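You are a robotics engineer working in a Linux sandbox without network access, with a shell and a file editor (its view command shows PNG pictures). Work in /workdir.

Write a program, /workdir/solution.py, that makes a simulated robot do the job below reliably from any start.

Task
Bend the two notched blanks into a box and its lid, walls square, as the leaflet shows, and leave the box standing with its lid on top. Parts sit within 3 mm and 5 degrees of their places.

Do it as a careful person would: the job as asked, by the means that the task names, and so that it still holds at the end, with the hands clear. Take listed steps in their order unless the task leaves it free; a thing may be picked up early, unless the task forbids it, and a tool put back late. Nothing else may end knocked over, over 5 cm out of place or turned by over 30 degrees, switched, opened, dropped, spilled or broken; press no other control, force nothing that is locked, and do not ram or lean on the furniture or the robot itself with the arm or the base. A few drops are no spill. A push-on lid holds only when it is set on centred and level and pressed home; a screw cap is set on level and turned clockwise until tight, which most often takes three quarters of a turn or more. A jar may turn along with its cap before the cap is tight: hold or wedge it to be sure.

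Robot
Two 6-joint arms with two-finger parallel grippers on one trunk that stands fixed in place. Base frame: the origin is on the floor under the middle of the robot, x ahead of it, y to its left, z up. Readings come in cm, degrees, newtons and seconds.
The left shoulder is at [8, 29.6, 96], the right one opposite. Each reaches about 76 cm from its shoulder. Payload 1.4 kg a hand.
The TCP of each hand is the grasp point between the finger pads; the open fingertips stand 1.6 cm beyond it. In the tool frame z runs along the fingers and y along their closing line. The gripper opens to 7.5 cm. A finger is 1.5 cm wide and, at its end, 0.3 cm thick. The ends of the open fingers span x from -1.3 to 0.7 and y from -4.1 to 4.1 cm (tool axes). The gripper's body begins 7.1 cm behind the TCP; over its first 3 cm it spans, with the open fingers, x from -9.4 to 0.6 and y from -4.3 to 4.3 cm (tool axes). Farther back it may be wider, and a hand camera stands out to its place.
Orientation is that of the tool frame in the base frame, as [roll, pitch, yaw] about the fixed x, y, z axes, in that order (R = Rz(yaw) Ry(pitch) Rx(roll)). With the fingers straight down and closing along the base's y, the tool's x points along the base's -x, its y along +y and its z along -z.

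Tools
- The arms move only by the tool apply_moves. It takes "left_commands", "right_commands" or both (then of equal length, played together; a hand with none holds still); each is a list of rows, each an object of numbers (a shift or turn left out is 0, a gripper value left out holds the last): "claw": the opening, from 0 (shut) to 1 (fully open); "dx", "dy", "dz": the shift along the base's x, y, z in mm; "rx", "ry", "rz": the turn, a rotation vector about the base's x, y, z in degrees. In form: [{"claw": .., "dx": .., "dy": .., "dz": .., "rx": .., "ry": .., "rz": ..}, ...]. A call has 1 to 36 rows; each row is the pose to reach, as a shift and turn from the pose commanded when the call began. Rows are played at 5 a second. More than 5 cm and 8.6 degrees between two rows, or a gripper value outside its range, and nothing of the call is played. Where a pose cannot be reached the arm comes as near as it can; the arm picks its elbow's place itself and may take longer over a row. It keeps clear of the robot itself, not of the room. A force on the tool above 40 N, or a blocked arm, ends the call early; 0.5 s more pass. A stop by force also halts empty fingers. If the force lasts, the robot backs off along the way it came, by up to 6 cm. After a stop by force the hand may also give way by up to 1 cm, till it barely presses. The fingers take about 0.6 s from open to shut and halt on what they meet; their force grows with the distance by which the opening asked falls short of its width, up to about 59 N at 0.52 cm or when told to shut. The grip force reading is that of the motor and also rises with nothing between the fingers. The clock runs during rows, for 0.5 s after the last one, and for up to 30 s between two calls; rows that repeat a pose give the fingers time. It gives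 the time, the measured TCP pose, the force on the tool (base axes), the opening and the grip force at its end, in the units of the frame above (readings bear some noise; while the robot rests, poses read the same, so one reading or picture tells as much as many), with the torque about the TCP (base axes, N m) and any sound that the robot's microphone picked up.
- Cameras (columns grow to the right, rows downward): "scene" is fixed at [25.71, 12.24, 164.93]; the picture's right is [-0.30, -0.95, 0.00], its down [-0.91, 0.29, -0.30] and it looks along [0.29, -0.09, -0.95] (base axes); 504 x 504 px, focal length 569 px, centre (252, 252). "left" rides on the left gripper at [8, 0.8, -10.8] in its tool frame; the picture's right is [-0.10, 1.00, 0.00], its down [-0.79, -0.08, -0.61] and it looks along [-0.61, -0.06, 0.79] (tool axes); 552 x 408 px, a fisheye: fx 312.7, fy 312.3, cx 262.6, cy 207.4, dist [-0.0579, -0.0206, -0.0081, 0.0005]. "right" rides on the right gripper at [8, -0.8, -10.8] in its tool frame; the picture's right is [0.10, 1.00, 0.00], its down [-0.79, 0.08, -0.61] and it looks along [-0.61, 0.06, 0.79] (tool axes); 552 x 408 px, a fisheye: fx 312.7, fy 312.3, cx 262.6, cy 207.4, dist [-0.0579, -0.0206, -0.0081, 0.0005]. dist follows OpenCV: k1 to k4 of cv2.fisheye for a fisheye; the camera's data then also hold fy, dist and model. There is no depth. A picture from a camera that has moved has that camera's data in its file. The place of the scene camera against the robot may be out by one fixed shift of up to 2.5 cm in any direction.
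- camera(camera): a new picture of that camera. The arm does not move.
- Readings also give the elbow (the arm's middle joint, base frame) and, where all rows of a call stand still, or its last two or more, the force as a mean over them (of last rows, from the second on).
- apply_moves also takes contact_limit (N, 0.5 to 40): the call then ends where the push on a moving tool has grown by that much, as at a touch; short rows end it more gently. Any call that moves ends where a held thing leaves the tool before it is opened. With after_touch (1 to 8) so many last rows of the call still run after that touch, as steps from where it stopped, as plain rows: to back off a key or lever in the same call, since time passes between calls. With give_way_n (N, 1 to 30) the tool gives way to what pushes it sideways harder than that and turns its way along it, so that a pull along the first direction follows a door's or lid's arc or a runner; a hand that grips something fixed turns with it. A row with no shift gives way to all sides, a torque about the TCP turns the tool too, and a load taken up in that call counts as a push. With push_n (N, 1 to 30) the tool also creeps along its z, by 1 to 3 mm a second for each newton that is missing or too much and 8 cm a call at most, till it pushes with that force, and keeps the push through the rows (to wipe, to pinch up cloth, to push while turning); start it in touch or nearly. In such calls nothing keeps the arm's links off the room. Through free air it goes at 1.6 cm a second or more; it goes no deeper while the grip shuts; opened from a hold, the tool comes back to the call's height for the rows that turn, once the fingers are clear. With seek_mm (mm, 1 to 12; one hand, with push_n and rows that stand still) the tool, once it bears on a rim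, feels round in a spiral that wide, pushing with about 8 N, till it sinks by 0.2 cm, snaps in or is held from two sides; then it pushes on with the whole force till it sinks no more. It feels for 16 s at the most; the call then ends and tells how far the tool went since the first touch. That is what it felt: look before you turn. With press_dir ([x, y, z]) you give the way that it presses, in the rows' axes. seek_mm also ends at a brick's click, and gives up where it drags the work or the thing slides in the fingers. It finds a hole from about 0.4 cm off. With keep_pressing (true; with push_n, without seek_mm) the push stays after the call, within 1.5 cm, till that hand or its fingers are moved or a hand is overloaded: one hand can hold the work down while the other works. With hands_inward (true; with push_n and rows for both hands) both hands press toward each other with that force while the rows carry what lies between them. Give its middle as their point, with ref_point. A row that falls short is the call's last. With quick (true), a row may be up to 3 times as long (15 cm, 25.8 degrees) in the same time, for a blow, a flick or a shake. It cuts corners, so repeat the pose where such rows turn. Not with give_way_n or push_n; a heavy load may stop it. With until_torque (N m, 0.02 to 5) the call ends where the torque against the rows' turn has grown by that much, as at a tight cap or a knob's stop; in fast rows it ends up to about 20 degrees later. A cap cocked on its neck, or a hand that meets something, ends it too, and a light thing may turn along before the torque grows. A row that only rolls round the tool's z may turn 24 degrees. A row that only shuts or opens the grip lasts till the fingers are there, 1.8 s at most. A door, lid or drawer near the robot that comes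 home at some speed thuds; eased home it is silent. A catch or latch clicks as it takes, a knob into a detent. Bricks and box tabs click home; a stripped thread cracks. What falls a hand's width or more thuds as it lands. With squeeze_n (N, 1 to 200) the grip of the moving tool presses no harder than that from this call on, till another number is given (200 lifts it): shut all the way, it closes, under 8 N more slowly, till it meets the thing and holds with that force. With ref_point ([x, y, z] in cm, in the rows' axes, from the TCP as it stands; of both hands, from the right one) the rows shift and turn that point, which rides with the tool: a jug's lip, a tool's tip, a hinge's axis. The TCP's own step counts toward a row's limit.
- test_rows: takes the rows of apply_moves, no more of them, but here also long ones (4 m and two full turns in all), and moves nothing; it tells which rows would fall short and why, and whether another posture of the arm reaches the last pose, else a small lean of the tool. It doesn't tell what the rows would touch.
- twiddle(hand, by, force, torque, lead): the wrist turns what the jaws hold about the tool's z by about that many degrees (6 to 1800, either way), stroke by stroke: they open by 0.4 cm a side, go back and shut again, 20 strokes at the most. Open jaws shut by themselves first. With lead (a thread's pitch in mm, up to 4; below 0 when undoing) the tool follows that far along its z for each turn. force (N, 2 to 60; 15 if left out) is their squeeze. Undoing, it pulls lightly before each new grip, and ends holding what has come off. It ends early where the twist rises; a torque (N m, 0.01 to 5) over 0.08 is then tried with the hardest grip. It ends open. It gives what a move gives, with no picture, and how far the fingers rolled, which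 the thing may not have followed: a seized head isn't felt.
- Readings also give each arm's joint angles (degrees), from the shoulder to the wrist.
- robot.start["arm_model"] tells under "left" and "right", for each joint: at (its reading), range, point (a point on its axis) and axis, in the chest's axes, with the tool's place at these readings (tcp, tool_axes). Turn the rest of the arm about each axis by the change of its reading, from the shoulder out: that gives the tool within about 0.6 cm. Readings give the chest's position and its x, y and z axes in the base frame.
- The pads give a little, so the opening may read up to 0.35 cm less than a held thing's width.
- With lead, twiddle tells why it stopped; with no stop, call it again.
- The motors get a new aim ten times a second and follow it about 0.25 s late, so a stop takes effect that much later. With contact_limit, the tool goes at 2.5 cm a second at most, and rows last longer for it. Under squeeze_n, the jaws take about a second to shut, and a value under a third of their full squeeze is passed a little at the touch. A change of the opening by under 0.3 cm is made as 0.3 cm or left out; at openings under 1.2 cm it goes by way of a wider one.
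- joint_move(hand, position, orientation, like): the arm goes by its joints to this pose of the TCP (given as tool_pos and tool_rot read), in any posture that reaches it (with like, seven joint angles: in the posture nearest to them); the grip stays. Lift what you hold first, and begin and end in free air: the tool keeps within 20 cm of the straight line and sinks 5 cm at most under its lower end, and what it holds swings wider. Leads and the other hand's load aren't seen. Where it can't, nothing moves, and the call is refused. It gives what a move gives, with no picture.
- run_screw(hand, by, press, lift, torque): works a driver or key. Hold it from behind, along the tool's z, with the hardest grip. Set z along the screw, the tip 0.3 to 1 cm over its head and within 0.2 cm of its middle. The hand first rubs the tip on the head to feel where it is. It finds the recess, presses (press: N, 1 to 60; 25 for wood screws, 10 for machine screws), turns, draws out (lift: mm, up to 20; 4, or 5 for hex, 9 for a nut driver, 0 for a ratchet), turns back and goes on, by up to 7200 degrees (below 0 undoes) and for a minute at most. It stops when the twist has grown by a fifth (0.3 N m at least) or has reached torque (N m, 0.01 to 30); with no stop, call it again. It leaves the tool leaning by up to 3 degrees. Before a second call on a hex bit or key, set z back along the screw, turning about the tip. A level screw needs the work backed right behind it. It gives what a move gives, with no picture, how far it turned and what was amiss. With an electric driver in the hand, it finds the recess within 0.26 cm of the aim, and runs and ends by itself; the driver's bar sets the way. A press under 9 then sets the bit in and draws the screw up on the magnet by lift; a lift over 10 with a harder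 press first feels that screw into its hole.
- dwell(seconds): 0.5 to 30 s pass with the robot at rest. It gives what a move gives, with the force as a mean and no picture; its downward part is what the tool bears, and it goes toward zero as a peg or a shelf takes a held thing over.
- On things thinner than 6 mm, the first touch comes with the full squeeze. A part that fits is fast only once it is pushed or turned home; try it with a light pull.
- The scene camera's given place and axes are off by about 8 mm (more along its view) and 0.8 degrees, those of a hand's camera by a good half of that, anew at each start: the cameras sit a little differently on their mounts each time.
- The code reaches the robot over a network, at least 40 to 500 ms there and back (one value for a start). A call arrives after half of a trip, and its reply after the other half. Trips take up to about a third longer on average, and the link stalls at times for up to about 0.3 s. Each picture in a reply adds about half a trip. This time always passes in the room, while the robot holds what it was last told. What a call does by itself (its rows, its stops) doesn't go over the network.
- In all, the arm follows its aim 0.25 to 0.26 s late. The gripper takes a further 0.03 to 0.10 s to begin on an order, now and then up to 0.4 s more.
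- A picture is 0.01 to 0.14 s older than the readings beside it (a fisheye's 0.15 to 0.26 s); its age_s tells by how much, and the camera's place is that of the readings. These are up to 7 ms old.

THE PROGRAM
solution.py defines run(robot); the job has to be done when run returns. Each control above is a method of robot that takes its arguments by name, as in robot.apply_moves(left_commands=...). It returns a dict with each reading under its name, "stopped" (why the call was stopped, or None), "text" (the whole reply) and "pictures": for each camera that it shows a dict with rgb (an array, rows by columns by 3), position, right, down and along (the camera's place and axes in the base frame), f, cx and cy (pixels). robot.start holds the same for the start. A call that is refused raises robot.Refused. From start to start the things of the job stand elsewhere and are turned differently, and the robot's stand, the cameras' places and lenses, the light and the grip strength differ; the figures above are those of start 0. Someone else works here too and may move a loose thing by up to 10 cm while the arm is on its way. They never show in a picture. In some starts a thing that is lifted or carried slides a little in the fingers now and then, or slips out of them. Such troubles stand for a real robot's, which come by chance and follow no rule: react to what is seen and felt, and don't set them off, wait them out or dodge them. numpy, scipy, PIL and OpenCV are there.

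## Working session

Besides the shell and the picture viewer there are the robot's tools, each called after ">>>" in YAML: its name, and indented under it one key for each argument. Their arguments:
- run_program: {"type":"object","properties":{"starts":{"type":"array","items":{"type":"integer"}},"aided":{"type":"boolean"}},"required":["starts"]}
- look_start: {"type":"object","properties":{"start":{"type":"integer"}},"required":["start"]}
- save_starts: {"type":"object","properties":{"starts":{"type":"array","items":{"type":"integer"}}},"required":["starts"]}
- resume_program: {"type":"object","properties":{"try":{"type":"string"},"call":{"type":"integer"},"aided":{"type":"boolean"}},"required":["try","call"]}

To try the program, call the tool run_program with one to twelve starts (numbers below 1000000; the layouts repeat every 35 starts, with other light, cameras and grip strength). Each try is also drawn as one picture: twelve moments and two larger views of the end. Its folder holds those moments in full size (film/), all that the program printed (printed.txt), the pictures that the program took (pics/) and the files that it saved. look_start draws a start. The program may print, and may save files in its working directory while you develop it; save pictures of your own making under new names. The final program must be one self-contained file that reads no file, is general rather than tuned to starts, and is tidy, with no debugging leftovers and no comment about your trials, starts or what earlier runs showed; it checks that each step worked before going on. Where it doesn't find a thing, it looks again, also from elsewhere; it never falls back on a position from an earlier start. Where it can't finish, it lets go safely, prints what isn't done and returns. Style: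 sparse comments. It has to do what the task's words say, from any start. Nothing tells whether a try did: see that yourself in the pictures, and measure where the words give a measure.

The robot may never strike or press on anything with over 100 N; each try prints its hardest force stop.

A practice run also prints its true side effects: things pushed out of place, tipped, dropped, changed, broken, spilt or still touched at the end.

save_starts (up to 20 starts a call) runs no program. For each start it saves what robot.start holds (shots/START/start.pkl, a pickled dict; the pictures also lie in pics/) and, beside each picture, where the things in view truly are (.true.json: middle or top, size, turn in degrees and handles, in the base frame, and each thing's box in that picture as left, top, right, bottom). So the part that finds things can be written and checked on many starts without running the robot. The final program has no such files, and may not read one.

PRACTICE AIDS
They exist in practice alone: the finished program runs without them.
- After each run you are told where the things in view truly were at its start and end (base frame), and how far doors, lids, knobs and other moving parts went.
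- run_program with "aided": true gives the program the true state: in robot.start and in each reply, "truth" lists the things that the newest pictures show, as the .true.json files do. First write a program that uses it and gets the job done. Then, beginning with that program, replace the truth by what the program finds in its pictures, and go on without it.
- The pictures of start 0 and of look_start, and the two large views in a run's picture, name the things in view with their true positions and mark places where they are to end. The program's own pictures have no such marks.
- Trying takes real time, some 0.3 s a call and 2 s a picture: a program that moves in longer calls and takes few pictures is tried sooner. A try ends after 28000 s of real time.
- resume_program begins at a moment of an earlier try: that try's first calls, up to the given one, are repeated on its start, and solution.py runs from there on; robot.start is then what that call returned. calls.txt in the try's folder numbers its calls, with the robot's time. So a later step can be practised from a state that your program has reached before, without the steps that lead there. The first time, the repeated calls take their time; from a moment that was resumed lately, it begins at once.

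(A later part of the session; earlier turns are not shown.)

```bash
cd /workdir && cat src/e_world.py src/d_tray.py
```

```text
# ---------------------------------------------------------------- what is where

JOINT_ERROR = vec(1.0, 1.4, 1.6, 3.0, 1.7, 2.7)
LOCAL_ERROR = vec(0.4, 0.4, 0.3, 0.1, 0.1, 0.13)


def hand_spheres(gap):
    """Centres and radii in the tool frame; the fingers come first."""
    rows = [(x, s * (gap / 2 + y), z, 0.05 * (1.5 - z)) for z in (1.5, 0.5, -0.7, -2, -3.8, -5.8) for s in (-1, 1)
            for x, y in np.linspace(*finger_corners(z), 3)]
    rows += [(x, y, -8.4, 2.0) for x in (-0.8, -4.4, -8.1) for y in (-3.3, 0, 3.3)]
    rows += [(-4.4, 0, z, 3.3) for z in (-11.5, -14.5, -17.5)]
    rows += [(1.5, 0, -12, 1.2), (4.5, 0, -12, 1.2), (8.7, 0, -11.7, 2.6)]
    return np.array(rows)[:, :3], np.array(rows)[:, 3]


FINGERS = slice(0, 36)


def arm_spheres(arm, q, gap, load=None):
    T, points, axes = arm.chain(q)
    centres, radii = hand_spheres(gap)
    if load is not None:
        centres, radii = np.vstack([centres, apply(load.seat, load.hull())]), np.r_[radii, np.full(64, 0.5)]
    shoulder, elbow, wrist, motor = (points[..., i, :] for i in (1, 2, 3, 4))
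    links = [motor, motor + 2.2 * unit(motor - apply(T, (-4.4, 0, -16.7))), wrist, (motor + wrist) / 2]
    links += [wrist + t * (elbow - wrist) for t in (0.2, 0.4, 0.6, 0.8, 1)] + [(shoulder + elbow) / 2]
    return np.concatenate([apply(T, centres), np.stack(links, -2)], -2), np.r_[radii, 3.6, 3.6, 4.3, 3.6, 3.8, 3.8, 3.8, 4, 5, 4.5]


def apart(a, b):
    """The least distance between two sets of spheres, for each set in the stack `a`."""
    d = cdist(a[0].reshape(-1, 3), b[0]).reshape(a[0].shape[:-1] + (-1,))
    return (d - a[1][:, None] - b[1]).min((-1, -2))


def distance(P, solids):
    d = np.full(P.shape[:-1], 99.0)
    for T, half in solids:
        q = np.abs((P - T[:3, 3]) @ T[:3, :3]) - half
        d = np.minimum(d, norm(np.maximum(q, 0)) + np.minimum(q.max(-1), 0))
    return d


def sheet_solids(tray, but=None):
    return [(frame(c, np.stack([unit(a), unit(b), unit(np.cross(a, b))], 1)), vec(norm(a), norm(b), SHEET / 2))
            for i, (c, a, b) in enumerate(placed(tray.pose, tray.plates(tray.angles))) if i - 1 != but]


def outer_solid(tray):
    return tray.pose @ shift(z=-tray.wall / 2), vec(*tray.reach[:2], tray.wall / 2)


def block_solid(tray):
    return tray.block @ shift(z=-tray.block_height / 2 - 0.05), vec(tray.reach[0] - 0.1, tray.reach[1] - 0.1, tray.block_height / 2)


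class World:
    """The parts' poses and the arms' errors, kept by one Kalman filter."""

    def __init__(self, rig):
        self.rig, self.rng = rig, np.random.default_rng(1)
        self.box, self.lid = self.trays = Tray("box", 14.0, 5.36, 3.6, 4.4), Tray("lid", 14.4, 5.85, 2.2, 3.0)
        self.slot = {rig.left: 0, rig.right: 12, self.box: 24, self.lid: 34}
        self.spread = np.diag(np.r_[JOINT_ERROR, LOCAL_ERROR, JOINT_ERROR, LOCAL_ERROR, np.ones(20)] ** 2)
        for tray in self.trays:
            self.forget(self.part(tray, 6, 4), 0.1)
        self.baulk = self.bare = None

    @property
    def known(self):
        return [tray for tray in self.trays if tray.seat is not None]

    @property
    def bench(self):
        return np.mean([tray.block[2, 3] - tray.block_height - SHEET / 2 for tray in self.known] or [76])

    @property
    def covered(self):
        """Whether the lid lies over the box."""
        both = len(self.known) == 2 and self.lid.holder is None and self.box.holder is None
        return both and norm((self.lid.pose - self.box.pose)[:2, 3]) < 2

    def load(self, arm):
        return next((tray for tray in self.trays if tray.holder is arm), None)

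    def part(self, tray, first=0, count=10):
        return np.arange(count) + self.slot[tray] + first

    def forget(self, i, doubt):
        self.spread[i, :] = self.spread[:, i] = 0
        self.spread[i, i] = np.square(doubt)

    def loosen(self, tray, tilt=0.0, yaw=0.0, xy=0.0, z=0.0):
        i = self.part(tray, 0, 6)
        self.spread[i, i] += vec(tilt, tilt, yaw, xy, xy, z) ** 2

    def place(self, tray, T, tilt, yaw, xy, z):
        tray.pose = T
        self.forget(self.part(tray, 0, 6), vec(tilt, tilt, yaw, xy, xy, z))

    def hand_over(self, tray, arm):
        """From now on the tray rides in this hand, or with None rests where it is."""
        T = tray.pose
        tray.vacated, tray.holder = tray.block, arm
        self.place(tray, T, 2, 2, 0.5, 0.5)
        for flap in LONG:
            self.swing(tray, flap, 90, 1)

    def swing(self, tray, flap, angle, doubt):
        tray.angles[flap] = np.clip(angle, 0, 92)
        self.forget(self.part(tray, 6 + flap, 1), doubt)

    def unsettle(self, arm, fresh=False):
        """Under a changing load the joints' play shifts the hand unread."""
        i = self.part(arm, 6, 6)
        if fresh:
            arm.local = np.zeros(6)
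            self.forget(i, LOCAL_ERROR)
        else:
            self.spread[i, i] += vec(0.7, 0.7, 0.7, 0.3, 0.3, 0.3) ** 2

    def flap_doubt(self, tray):
        return np.sqrt(np.diag(self.spread)[self.part(tray, 6, 4)])

    def picture(self, camera):
        return View(self.rig.robot.camera(camera=camera)["pictures"][camera])

    def view(self, arm):
        """A new picture of this hand's camera, posed in the true frame, with the robot masked out."""
        view = self.picture(arm.side)
        arm.reading = view.pose @ inv(arm.given_mount)
        d, i = between(arm.seen_at, arm.reading), self.part(arm, 6, 6)
        lasting = np.exp(-norm(d[3:]) / 12 - norm(d[:3]) / 35)
        arm.seen_at, arm.local = arm.reading, arm.local * lasting
        self.spread[i, :] *= lasting
        self.spread[:, i] *= lasting
        self.spread[i, i] += (1 - lasting ** 2) * LOCAL_ERROR ** 2
        view.pose = arm.pose @ arm.mount
        view.hide([apply(inv(arm.mount), P) for P in gripper_pieces(arm.gap)], 3)
        other = self.rig.other(arm)
        centres, radii = arm_spheres(other, other.joints, other.gap)
        balls = centres[FINGERS.stop:, None] + radii[FINGERS.stop:, None, None] * unit(cuboid((-1, 1), (-1, 1), (-1, 1)))
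        view.hide([apply(inv(view.pose), P) for P in [apply(other.pose, P) for P in gripper_pieces(other.gap)] + list(balls)], 6)
        return view

    def screens(self, tray):
        """Whatever else may hide this tray's edges."""
        plates = [p for other in self.known for p in placed(other.block, other.block_plates())]
        return plates + [p for other in self.known if other is not tray for p in placed(other.pose, other.plates(other.angles))]

    def relative(self, arm, tray):
        """How the filter's state changes the tray as this arm's hand sees it."""
        H, origin = np.zeros((10, len(self.spread))), tray.pose[:3, 3]
        H[:, self.part(tray)] = np.eye(10)
        for each, sign in [(arm, -1)] + [(tray.holder, 1)] * (tray.holder is not None):
            T, points, axes = each.chain(each.joints)
            points, axes = np.vstack([points] + [T[:3, 3]] * 3), np.vstack([axes, np.eye(3)])
            H[:6, self.part(each, 0, 9)] += sign * np.c_[axes, np.radians(np.cross(axes, origin - points))].T
            H[3:6, self.part(each, 9, 3)] += sign * np.eye(3)
        return H

    def doubt(self, arm, tray):
        H = self.relative(arm, tray)
        return float(np.sqrt(np.trace((H @ self.spread @ H.T)[3:6, 3:6])))

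    def match(self, arm, view, tray):
        """The best fit of the tray's edges to this view, within the doubt about its pose."""
        view.pose = arm.pose @ arm.mount
        H, others = self.relative(arm, tray), self.screens(tray)
        S = H @ self.spread @ H.T + 1e-6 * np.eye(10)
        fits = [fit_tray(view, tray, S, others, x) for x in [np.zeros(10)] + rough_fits(view, tray, S, others)]
        if self.flap_doubt(tray).max() > 4:
            x = swung_flaps(view, tray, max(fits).change, self.flap_doubt(tray), others)
            fits.append(fit_tray(view, tray, S, others, x, (3, 2, 2, 1.5)))
        return max(fits), H, S

    def observe(self, arm, view, tray, least=0.0):
        """Corrects the state by the tray's edges in this view; tells whether they were found."""
        fit, H, S = self.match(arm, view, tray)
        keep(side=arm.side, name=tray.name, cam=view.pose, T=tray.pose, angles=tray.angles, S=S, x=fit.change, others=self.screens(tray), share=fit.share, count=fit.count, hidden=cv2.imencode('.png', view.clear_to)[1])  # dev
        note('  see', arm.side[0], tray.name, int(100 * fit.share), fit.count, 'chi', round(fit.change @ inv(S) @ fit.change), fit.change[:6].round(1).tolist(), (tray.angles + fit.change[6:]).round().astype(int).tolist())  # dev
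        if fit.share < max(least, 0.62 if tray.angles[LONG].min() > 80 else 0.72) or fit.count < 40 or fit.change @ inv(S) @ fit.change > 80:
            return False
        gain = self.spread @ H.T @ inv(S)
        self.spread = self.spread - gain @ (S - inv(inv(S) + fit.information)) @ gain.T
        self.spread = (self.spread + self.spread.T) / 2
        d = gain @ fit.change
        for each in self.known:
            each.pose, each.angles = nudge(each.pose, d[self.part(each)]), np.minimum(each.angles + d[self.part(each, 6, 4)], 92)
        for each in self.rig.arms:
            each.offsets, each.local = each.offsets + d[self.part(each, 0, 6)], each.local + d[self.part(each, 6, 6)]
        return True

    def look(self, arm, tray):
        return self.observe(arm, self.view(arm), tray)

    def choose(self, arm, view, tray, poses, doubts, least, merit=0.0):
        """Puts the tray at the one of these poses that fits the view best, if that fits well."""
        before, merits = (tray.seat, self.spread.copy()), []
        for T in poses:
            self.place(tray, T, *doubts)
            fit = self.match(arm, view, tray)[0]
            merits.append(fit.merit * (fit.share >= least))
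        if max(merits, default=0) > max(merit, 0):
            self.place(tray, poses[np.argmax(merits)], *doubts)
            if self.observe(arm, view, tray, least):
                return True
        tray.seat, self.spread = before
        return False

    def find(self, arm, view, tray):
        """Searches the whole view for a tray that lies on its block; tells whether it is there."""
        view.pose = arm.pose @ arm.mount
        poses = search(view, tray, self.bench + tray.block_height)
        if tray.seat is not None:
            poses = [T @ BOTH_WAYS[int(T[:3, 0] @ tray.pose[:3, 0] < 0)] for T in poses if norm((T - tray.pose)[:2, 3]) < 16]
        if tray is self.box and self.lid.seat is not None and self.lid.holder is None:
            poses = [T for T in poses if norm((T - self.lid.pose)[:2, 3]) > 3]
        return self.choose(arm, view, tray, poses, (0.2, 4, 2, 2), 0.78)

    def fallen_poses(self, views, tray, spread):
        """Likely poses of a folded tray that may have come to rest in any way, about so far from its last place."""
        rng, count, half = self.rng, 60000, vec(*tray.reach[:2], tray.wall / 2)
        last, outline = tray.block if tray.seat is None else tray.pose, cuboid((-1, 1), (-1, 1), (-1, 1))
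        outline = outline[(np.abs(outline) == 1).sum(1) > 1] * half
        others = [other for other in self.known if other is not tray]
        foreign = [solid for other in others for solid in (block_solid(other), outer_solid(other))]
        solids = foreign + [block_solid(tray)] + self.solids(self.trays)
        ground = shift(*last[:2, 3], self.bench)
        tins = [np.clip((np.median(sample(view.warmth, view.project(apply(ground, cuboid((-16, 4), (-14, 14), (0, 0)))))) - view.warmth - 0.16)
                        / 0.08, -1, 1) for view in views]

        def often(share):
            return rng.random(count) < share

        T = turn(z=heading(last) + rng.normal(0, 45, count)) @ turn(y=rng.normal(0, 15, count) * often(0.4))
        T = T @ turn(x=np.where(often(0.4), rng.uniform(0, 180, count), 90 * often(0.25)))
        T = shift(*rng.normal(0, spread, (2, count)), np.abs(T[:, 2, :3]) @ half + rng.uniform(0, 5, count) * often(0.25)) @ ground @ T
        T = T[:, None]
        for reach, kept in ((9, 1500), (7, 500), (5, 200), (3, 100), (2, 50), (1, 50), (1, 50)):
            flat = T.reshape(-1, 4, 4)
            score = np.mean([rate_outlines(view, edge_maps(view, reach), tin, half, flat) for view, tin in zip(views, tins)], 0)
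            P = apply(flat, outline)
            clear = np.minimum(distance(P, solids), P[..., 2] - self.bench).min(1)
            score -= 15 * np.maximum(np.abs(clear) - 0.1 * reach - 0.2, 0) + 10 * np.maximum(0.3 - distance(flat[:, :3, 3], foreign), 0)
            score = score.reshape(T.shape[:2])
            order = np.argsort(-score.max(1))[:kept]
            best, score = T[order, score[order].argmax(1)], score[order].max(1)
            T = nudge(best[:, None], (0.03 + 0.06 * reach) * vec(9, 9, 9, 1, 1, 1) * rng.standard_normal((kept, 15000 // kept, 6)))
            T[:, 0] = best
        poses = []
        for P, s in zip(best, score):
            if s > score[0] - 4 and all(cdist(apply(P, outline), apply(Q, outline)).min(1).max() > 1 for Q in poses):
                poses.append(P)
                note('  fallen?', float(s), P[:3, 3].round(1), round(heading(P)), round(slant(P)))  # dev
        return [P @ turn(x=180 * over) @ shift(z=tray.wall / 2) for P in poses[:3] for over in (0, 1)]

    def find_baulk(self, views):
        """The front foot of the dark timber behind the blanks; tells whether it was seen."""
        x, yaw, y = np.meshgrid(np.arange(40, 80, 0.25), np.arange(-10, 10.1, 1), np.arange(-22, 30, 1.0), indexing="ij")
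        x, scores = x - y * np.tan(np.radians(yaw)), []
        for view in views:
            u = [view.project(np.stack([x + dx, y, 0 * y + self.bench], -1)) for dx in (-0.7, 0.7, 4)]
            before, foot, face = (sample(np.log(view.grey + 10), v) for v in u)
            seen = np.all([view.shows(v) for v in u], 0)
            scores.append((np.clip(before - np.maximum(foot, face), 0, 1) * seen).sum(-1) / (seen.sum(-1) + 6))
        k = np.unravel_index(np.sum(scores, 0).argmax(), x.shape[:2])
        note('baulk', np.array([s[k] for s in scores]), float(x[k][22]), float(yaw[k][0]))  # dev
        if max(score[k] for score in scores) > 0.25:
            self.baulk = shift(x[k][22] - 0.5, 0, self.bench) @ turn(z=yaw[k][0])
        return self.baulk is not None

    def find_room(self, views):
        """A map of how far each place on the bench is from anything that doesn't look like bare bench."""
        P = np.stack(np.meshgrid(np.arange(10, 70, 0.5), np.arange(-40, 50, 0.5), [self.bench], indexing="ij"), -1)[:, :, 0]
        off = distance(P, [block_solid(tray) for tray in self.known])
        bare = (off < 4) | (self.bare is not None and self.bare > 0)
        for view in views:
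            u = view.project(P)
            seen = view.shows(u)
            around = seen & (off > 3) & (off < 9)
            if around.sum() > 200:
                light, warmth = np.log(sample(view.grey, u) + 10), sample(view.warmth, u)
< truncated lines 287-304 >
...ray) * (tray not in but)
        return fixed

    def room(self, spheres, touched=None, carried=None):
        """The free distance around an arm; its fingers may be at the `touched` tray."""
        P, radii = spheres
        d = np.minimum(distance(P, self.solids((touched, carried))), P[..., 2] - self.bench - np.where(radii > 1, 1.0, -0.8))
        if touched is not None and touched.holder is None:
            body = P[..., FINGERS.stop:, :]
            d[..., FINGERS.stop:] = np.minimum(d[..., FINGERS.stop:], distance(body, sheet_solids(touched) + [block_solid(touched)]))
        return (d - radii).min(-1)


# ---------------------------------------------------------------- the blanks

SHEET = 0.07
FAR, LEFT, NEAR, RIGHT = range(4)
LONG, ENDS = [LEFT, RIGHT], [NEAR, FAR]
OUTWARD = np.array([(1, 0, 0), (0, 1, 0), (-1, 0, 0), (0, -1, 0)], float)
HINGE = np.cross(UP, OUTWARD)


class Tray:
    """A blank: its floor is the x-y plane of `pose`, and its four flaps fold toward -z."""

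    def __init__(self, name, length, width, wall, block_height):
        self.name, self.wall, self.block_height = name, wall, block_height
        self.reach = vec(length, width, length, width) / 2
        self.span = vec(width, length, width, length) / 2
        self.angles = np.zeros(4)
        self.seat = self.holder = self.vacated = self.home = None
        self.side_known, self.formed = True, False
        self.torque = 6.8 * self.span  # N cm that bend each flap, about
        self.bearable = np.minimum(2.4 * self.span * wall, 33)  # newtons; pressed harder, a fingertip digs in
        self.grip_depth = 0.4 + 0.6 * wall
        rows = []
        for i, span in enumerate(self.span):
            for u in np.arange(0.25 - span, span - 0.2, 0.25):
                rows += [(i, u, wall, 0), (i, u, 0, 2)]
            rows += [(i, s * span, r, s) for r in np.arange(0.3, wall - 0.15, 0.2) for s in (-1, 1)]
        rows = np.array(sorted(rows, key=lambda row: (row[0], row[3])))
        self.flap, self.u, self.r = rows[:, 0].astype(int), rows[:, 1], rows[:, 2]
        self.kind = rows[:, 3].astype(int)
        self.edge = 4 * self.flap + self.kind + 1

    @property
    def pose(self):
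        return self.seat if self.holder is None else self.holder.pose @ self.seat

    @pose.setter
    def pose(self, T):
        self.seat = T if self.holder is None else inv(self.holder.pose) @ T

    @property
    def folded(self):
        return self.angles.min() > 80

    @property
    def crosswise(self):
        return abs(abs(heading(self.pose)) - 90) < 33

    @property
    def rim_up(self):
        """In a hand: whether its rim would be up with the fingers pointing down."""
        return self.seat[2, 2] < 0 if self.holder is None else self.seat[2, 2] > 0

    @property
    def on_side(self):
        return slant(self.pose) > 60

    @property
    def block(self):
        """The pose of the top of its forming block."""
        return self.pose if self.vacated is None else self.vacated

    def face(self, rim):
        """The frame of its floor or of its rim, with z pointing away from the tray."""
        return shift(z=-self.wall) @ turn(x=180) if rim else np.eye(4)

    def axes(self, angles):
        """Each flap's direction from its hinge, and its outer normal."""
        c, s = np.cos(np.radians(angles))[:, None], np.sin(np.radians(angles))[:, None]
        return c * OUTWARD - s * UP, s * OUTWARD + c * UP

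    def points(self, angles):
        i = self.flap
        return self.reach[i, None] * OUTWARD[i] + self.u[:, None] * HINGE[i] + self.r[:, None] * self.axes(angles)[0][i]

    def plates(self, angles):
        """Middle and half sides of the floor and the flaps."""
        way = self.axes(angles)[0] * self.wall / 2
        return [(0 * UP, self.reach[0] * OUTWARD[0], self.reach[1] * OUTWARD[1])] + [
            (self.reach[i] * OUTWARD[i] + way[i], way[i], self.span[i] * HINGE[i]) for i in range(4)]

    def hull(self):
        """Points all over the folded tray, in its own frame."""
        return cuboid((-self.reach[0], self.reach[0]), (-self.reach[1], self.reach[1]), (-self.wall, 0))

    def block_plates(self):
        x, y, z = (self.reach[0] - 0.1) * OUTWARD[0], (self.reach[1] - 0.1) * OUTWARD[1], UP * (self.block_height / 2 - 0.05)
        middle = -UP * (self.block_height / 2 + 0.05)
        return [(middle + s * n, a, b) for n, a, b in ((x, y, z), (y, x, z), (z, x, y)) for s in (-1, 1)]


def placed(T, plates):
    return [(apply(T, c), T[:3, :3] @ a, T[:3, :3] @ b) for c, a, b in plates]


def blocked(Q, plates, slack):
    """Which of these points, in camera axes, lie behind one of the plates."""
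    hit, distance = np.zeros(len(Q), bool), np.linalg.norm(Q, axis=1)
    for c, a, b in plates:
        n = unit(np.cross(a, b))
        t = (c @ n) / (Q @ n + 1e-9)
        X = t[:, None] * Q - c
        hit |= ((t > 0) & ((1 - t) * distance > 0.35) & (np.abs(X @ unit(a)) < np.linalg.norm(a) + slack)
                & (np.abs(X @ unit(b)) < np.linalg.norm(b) + slack))
    return hit


def visible_edges(view, tray, T, angles, others):
    """The tray's edge samples that the view shows: index, thickness offset, pixel, outward normal."""
    X = inv(view.pose) @ T
    i, kind = tray.flap, tray.kind
    way, face = (v[i] for v in tray.axes(angles))
    fold, side = (kind == 2)[:, None], (np.abs(kind) == 1)[:, None]
    Q = apply(X, tray.points(angles))
    sight = unit(-Q) @ X[:3, :3]
    along = np.where(side, way, HINGE[i])
    outward = np.where(fold, unit(face + UP), np.where(side, kind[:, None] * HINGE[i], way))
    across = np.cross(along, sight)
    across *= np.sign((across * outward).sum(1))[:, None]
    extra = SHEET / 2 * np.where(fold, face + UP, face * np.sign((face * across).sum(1))[:, None])
    Q = Q + extra @ X[:3, :3].T
    u, n = view.normals(Q, along @ X[:3, :3].T)
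    n *= np.sign(((view.pixels(Q + 0.01 * across @ X[:3, :3].T) - u) * n).sum(1))[:, None]
    seen = view.shows(u, norm(Q)) & (np.abs((along * sight).sum(1)) < 0.93)
    seen &= ~side[:, 0] | (not tray.folded) | (angles[i] < 80) | (np.maximum((sight * face).sum(1), (sight * outward).sum(1)) > 0.05)
    seen &= (kind != 2) | ((angles[i] > 25) & (np.maximum(sight[:, 2], (sight * face).sum(1)) > 0.05))
    seen &= ~blocked(Q, placed(X, tray.plates(angles)), -0.02) & ~blocked(Q, placed(inv(view.pose), others), 0.1)
    return np.flatnonzero(seen), extra[seen], u[seen], n[seen]


def edge_strength(view, u, n, steps):
    """How strongly brightness and colour change at each step along the normals."""
    line = u[:, None] + n[:, None] * np.r_[steps[0] - 0.5, steps, steps[-1] + 0.5][:, None]
    grey, warmth = sample(view.grey, line), sample(view.warmth, line)
    light = np.abs(grey[:, 2:] - grey[:, :-2]) / (grey.mean(1, keepdims=True) + 25)
    return light + np.maximum(warmth[:, 2:] - warmth[:, :-2], 0)


def misses(view, tray, T, angles, edges):
    """How the samples move along their normals as the tray's pose and angles change."""
    index, extra, u, n = edges

    def across(d):
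        Q = apply(inv(view.pose) @ nudge(T, d), tray.points(angles + d[6:])[index] + extra)
        return (view.pixels(Q) * n).sum(1)

    return slopes(across, 10)[1]


def rough_fits(view, tray, spread, others):
    """Changes of pose and angles, drawn from their spread, that lay many samples on edges."""
    edges = visible_edges(view, tray, tray.pose, tray.angles, others)
    if len(edges[0]) < 25:
        return []
    J, root = misses(view, tray, tray.pose, tray.angles, edges), np.linalg.cholesky(spread)
    steps, rng, fits = np.arange(-60, 60.1, 0.5), np.random.default_rng(0), []
    strength = np.minimum(edge_strength(view, edges[2], edges[3], steps), 0.15).astype("f4")
    wide = np.sqrt(((J @ root) ** 2).sum(1).mean())
    for blur in (0.6, 0.25):
        z = 1.3 * rng.standard_normal((600, 10))
        for shrink in (1, 0.6, 0.35, 0.2, 0.1):
            width = 2 * max(1, blur * shrink * wide)
            soft = cv2.GaussianBlur(cv2.dilate(strength, np.ones((1, 2 * int(width / 2) + 1))), (0, 1), width / 2)
            at = np.clip(np.round(z @ (J @ root).T * 2).astype(int) + 120, 0, 240)
            best = z[np.argsort((z * z).sum(1) * 0.0005 - soft[np.arange(len(J)), at].mean(1))[:15]]
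            z = np.vstack([best, np.repeat(best, 39, 0) + 0.5 * shrink * rng.standard_normal((585, 10))])
        fits.append(root @ z[0])
    return fits


def swung_flaps(view, tray, x, doubt, others):
    """The change x with each doubtful flap swung to where its edges show best."""
    x, steps = x.copy(), np.arange(-1.5, 1.6, 0.5)
    for flap in np.flatnonzero(doubt > 4):
        scores = {}
        for angle in range(0, 94, 3):
            x[6 + flap] = change = angle - tray.angles[flap]
            if abs(change) < 4 * doubt[flap]:
                index, _, u, n = visible_edges(view, tray, nudge(tray.pose, x), tray.angles + x[6:], others)
                own = (tray.flap[index] == flap) & (tray.kind[index] != 2)
                strength = edge_strength(view, u[own], n[own], steps).max(1)
                scores[change] = (np.minimum(strength / 0.05, 2) - 1).sum() - 0.5 * (change / doubt[flap]) ** 2
        x[6 + flap] = max(scores, key=scores.get, default=0)
    return x


class Fit(namedtuple("Fit", "merit change information share count")):
    """A change of pose and angles, the picture's information about it, and the share and number
    of the visible samples that found an edge."""

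    def __gt__(self, other):
        return self.merit > other.merit


def fit_tray(view, tray, spread, others, x, reaches=(7, 5, 4, 3, 2, 2, 1.5)):
    """Lays the tray's edges on the picture's, beginning with the change x."""
    prior = inv(spread)
    for reach in reaches:
        pose, angles = nudge(tray.pose, x), tray.angles + x[6:]
        edges = index, _, u, n = visible_edges(view, tray, pose, angles, others)
        if len(index) < 25:
            return Fit(0.0, x, np.zeros((10, 10)), 0.0, 0)
        steps = np.arange(-reach - 0.5, reach + 0.51, 0.5)
        close = (tray.edge[index, None] == tray.edge[index]) & (np.abs(index[:, None] - index) <= 2)
        strength = close @ edge_strength(view, u, n, steps) / close.sum(1, keepdims=True)
        inner = (tray.kind[index, None] == 2) & (steps < -0.7) & (reach < 3)  # a fold shows as two edges; the outer one counts
        off, height = peaks(np.sqrt(strength) * np.exp(-0.25 * (steps / (reach + 1)) ** 2 - 0.5 * inner), steps)
        clear = (height > 0.17) & (np.abs(off) < reach + 0.2)
        trust = clear * np.minimum(height / 0.3, 1) ** 2
        # Samples on one edge share their errors, so a long edge counts for less than its length.
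        trust = trust / (0.15 + 0.08 * np.bincount(tray.edge[index], trust, 16)[tray.edge[index]])
        J, d = misses(view, tray, pose, angles, edges), np.zeros(10)
        for scale in (0.6, 0.35, 0.25, 0.25):
            w = trust / (1 + ((J @ d - off) / max(scale * reach, 0.5)) ** 2)
            information = J.T @ (J * w[:, None])
            d = np.linalg.solve(information + prior, J.T @ (w * off) - prior @ x)
        x = x + d
    found = clear & (np.abs(J @ d - off) < 0.9)
    return Fit(found.sum() * found.mean() ** 2 - 0.5 * x @ prior @ x, x, information, found.mean(), int(found.sum()))


def search(view, tray, height):
    """Likely places of the tray's top outline at this height, anywhere on the near part of the bench."""
    cell = 0.3
    X, Y = np.meshgrid(np.arange(12, 78, cell), np.arange(-52, 52, cell), indexing="ij")
    u = view.project(np.stack([X, Y, X * 0 + height], -1))
    usable = cv2.erode(view.shows(u).astype("u1"), np.ones((5, 5), "u1"))
    light, warmth = (np.gradient(cv2.GaussianBlur(sample(m, u), (0, 0), 1.0)) for m in (np.log(view.grey + 20), view.warmth))
    outline = (tray.kind == 2) == (tray.angles[tray.flap] > 30)
    P = tray.points(tray.angles)[outline]
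    normal = np.where((np.abs(tray.kind) == 1)[:, None], tray.kind[:, None] * HINGE[tray.flap], OUTWARD[tray.flap])[outline]
    best = []
    for yaw in range(-90, 90, 4):
        R, score = rot((0, 0, yaw)), 0
        for out in OUTWARD:
            a, b, _ = R @ out
            edge = (np.minimum(np.abs(a * light[0] + b * light[1]) / 0.06, 1)
                    + np.clip((a * warmth[0] + b * warmth[1]) / 0.025, -1, 1)) / 2
            kernel = np.zeros((81, 81), "f4")
            np.add.at(kernel, tuple(np.round(P[normal @ out > 0.5] @ R.T / cell).astype(int).T[:2] + 40), 1 / len(P))
            score = score + cv2.filter2D(np.where(usable, edge, 0.2).astype("f4"), -1, kernel, borderType=cv2.BORDER_CONSTANT)
        k = np.unravel_index(score.argmax(), score.shape)
        best.append((float(score[k]), shift(X[k], Y[k], height) @ turn(z=yaw)))
    poses = []
    for score, T in sorted(best, key=lambda b: -b[0]):
        if score > 0.3 and all(np.linalg.norm(between(T, other)[3:]) > 2 for other in poses):
            poses.append(T)
    return poses[:3]


def edge_maps(view, reach):
    """For eight directions, how surely an edge of that direction passes near each pixel."""
    light, warmth = (np.stack(np.gradient(m)[::-1], -1) for m in (cv2.GaussianBlur(np.log(view.grey + 20), (0, 0), 0.8), view.warmth))
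    steps = [np.abs(light @ n) / 0.03 + np.abs(warmth @ n) / 0.025 for n in turn(z=22.5 * np.arange(8))[:, :2, 1]]
    disc = cv2.getStructuringElement(cv2.MORPH_ELLIPSE, (2 * reach + 1,) * 2)
    edges = [np.clip(steps[k] - 2 * steps[k - 4] - 0.3, 0, 1).astype("f4") for k in range(8)]
    maps = np.stack([cv2.GaussianBlur(cv2.dilate(cv2.blur(edge, (3, 3)), disc), (0, 0), 0.3 + reach / 2) for edge in edges])
    return maps - 0.2 - 0.04 * reach


def rate_outlines(view, maps, tin, half, T):
    """How well the view bears out a tin cuboid with these half sides at each pose."""
    X = inv(view.pose) @ T
    eye, score = inv(X)[:, :3, 3], 0

    def read(image, Q):
        u = np.clip(np.round(view.pixels(Q)), 0, np.array(tin.shape[::-1]) - 1).astype(int)
        return image(u[..., 1], u[..., 0]) * (view.clear_to[u[..., 1], u[..., 0]] > 2 * norm(Q))

    for a, b, c in ((0, 1, 2), (1, 2, 0), (2, 0, 1)):
        for s, t in ((1, 1), (1, -1), (-1, 1), (-1, -1)):
            seen = (s * eye[:, b] > half[b]) | (t * eye[:, c] > half[c])
            n = int(half[a]) + 1
            P = np.eye(3)[[a, b, c]].T @ np.broadcast_arrays((2 * np.arange(n) + 1) / n - 1, s, t)
            Q = apply(X, P.T * half)
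            d = np.diff(view.pixels(Q[:, [0, -1]]), axis=1)
            k = np.round(np.arctan2(d[..., 1], d[..., 0]) * 8 / np.pi).astype(int) % 8
            score = score + seen * read(lambda v, u: maps[k, v, u], Q).sum(1)
    top = apply(T, np.outer(np.linspace(-0.8, 0.8, 5), (half[0], 0, 0))) + 0.6 * UP * (np.abs(T[:, 2, 1:3]) @ half[1:])[:, None, None]
    return score + 2 * read(lambda v, u: tin[v, u], apply(inv(view.pose), top)).sum(1)
```

```bash
cd /workdir && sed -n 260,312p src/g_job.py; echo -------; sed -n 284,314p src/e_world.py
```

```text
        for play in (7.5 - width, 1.1, 0.7):
            even = play / 2 * (out[0] - out[1]) / out.sum()
            safe = np.clip(even, 0.25 - play / 2, play / 2 - 0.25)
            if play > 1.1:
                self.straddle(arm, tray, shift(y=safe) @ grip)
            else:
                arm.slide(tray.pose @ shift(y=safe) @ grip)
                arm.jaws(width + play)
            if tray.angles[LONG].min() < STEEP:
                return self.withdraw(arm, tray)
            bears = self.lower(arm, deepest - 0.7)
            note('  bear', bears, play, float(apply(inv(tray.pose) @ arm.pose, FINGER_SKIN)[:, 2].min()), tray.angles[LONG], arm.force, told(tray))  # dev
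            if bears:
                break
        self.rig.move({arm: [tray.pose @ shift(y=2 * (even - safe), z=-0.9 * bears) @ inv(tray.pose) @ arm.aim]}, rows=2)
        note('  bear+', arm.force, told(tray))  # dev
        arm.jaws(0)
        if -0.4 < arm.gap - width < -0.025:  # one side of the floor has lifted, so the walls are askew
            note('  askew', round(100 * arm.gap), told(tray))  # dev
            self.withdraw(arm, tray)
            arm.jaws(width - 1.4)
            self.lower(arm, 5, 24)
            note('  flat', arm.force, told(tray))  # dev
            arm.slide(tray.pose @ shift(z=deepest + 0.5) @ grip)
            arm.jaws(7.5)
            arm.slide(tray.pose @ grip)
            arm.jaws(0)
        square = abs(arm.gap - width - 0.03) < 0.14
        note('  squeezed', round(100 * arm.gap), self.rig.state[arm.side + '_finger_force'], arm.force, told(tray))  # dev
        self.withdraw(arm, tray)
        world.loosen(tray, yaw=2, xy=0.3)
        for flap in LONG:
            world.swing(tray, flap, *((90, 2) if square else (tray.angles[flap], 15)))
        world.look(arm, tray)
        if not square:
            self.survey()

    def slew(self, tray):
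        """Takes blank and block between the jaws and turns them on the bench."""
        arm, grip, moves = plan_slewing(self.world, tray)
        self.park(self.rig.other(arm))
        self.clasp(arm, tray, grip, FIRM)
        held = inv(tray.pose) @ arm.pose
        for move in moves:
            if not np.allclose(move, np.eye(4)):
                goal, drag = tray.pose @ move, DRAG * tray.block_height * np.sign(move[1, 3]) * tray.pose[:3, 1]
                self.rig.move({arm: arm.aims(line(arm.pose, goal @ held, 0.6), drag)})
                reached = inv(goal) @ arm.pose @ inv(held)
                tray.pose = goal @ shift(y=reached[1, 3]) @ turn(z=heading(reached))
                arm.slide(tray.pose @ held)
                arm.settle(tray.pose @ held, 0.1, 2)
                note('  slewed', between(np.eye(4), reached), arm.force, arm.gap, tray.pose[:2, 3], told(tray))  # dev
        self.withdraw(arm, tray)
-------
            around = seen & (off > 3) & (off < 9)
            if around.sum() > 200:
                light, warmth = np.log(sample(view.grey, u) + 10), sample(view.warmth, u)
                bare |= seen & (np.abs(light - np.median(light[around])) < 0.28) & (np.abs(warmth - np.median(warmth[around])) < 0.13)
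        bare = cv2.medianBlur(bare.astype("u1"), 3)
        self.bare = cv2.distanceTransform(np.pad(bare[1:-1, 1:-1], 1), cv2.DIST_L2, 5) / 2

    def bareness(self, P):
        return sample(self.bare, (P[..., 1::-1] - (-40, 10)) * 2, 1, 0)

    def margin(self, P):
        """How far these points are from anything else on the bench."""
        return np.minimum(self.bareness(P), distance(P, self.solids([tray for tray in self.known if tray.holder])))

    def solids(self, but=()):
        fixed = []
        if self.baulk is not None:
            fixed += [(self.baulk @ shift(15, 0, 4.5), vec(15, 70, 4.5)),
                      (self.baulk @ shift(1.6, 0, 9) @ turn(y=16) @ shift(10, 0, 15), vec(10, 70, 15))]
        for tray in self.known:
            fixed += [block_solid(tray)] * (tray not in but or tray.vacated is not None) + sheet_solids(tray) * (tray not in but)
        return fixed

    def room(self, spheres, touched=None, carried=None):
        """The free distance around an arm; its fingers may be at the `touched` tray."""
        P, radii = spheres
        d = np.minimum(distance(P, self.solids((touched, carried))), P[..., 2] - self.bench - np.where(radii > 1, 1.0, -0.8))
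        if touched is not None and touched.holder is None:
            body = P[..., FINGERS.stop:, :]
            d[..., FINGERS.stop:] = np.minimum(d[..., FINGERS.stop:], distance(body, sheet_solids(touched) + [block_solid(touched)]))
        return (d - radii).min(-1)
```

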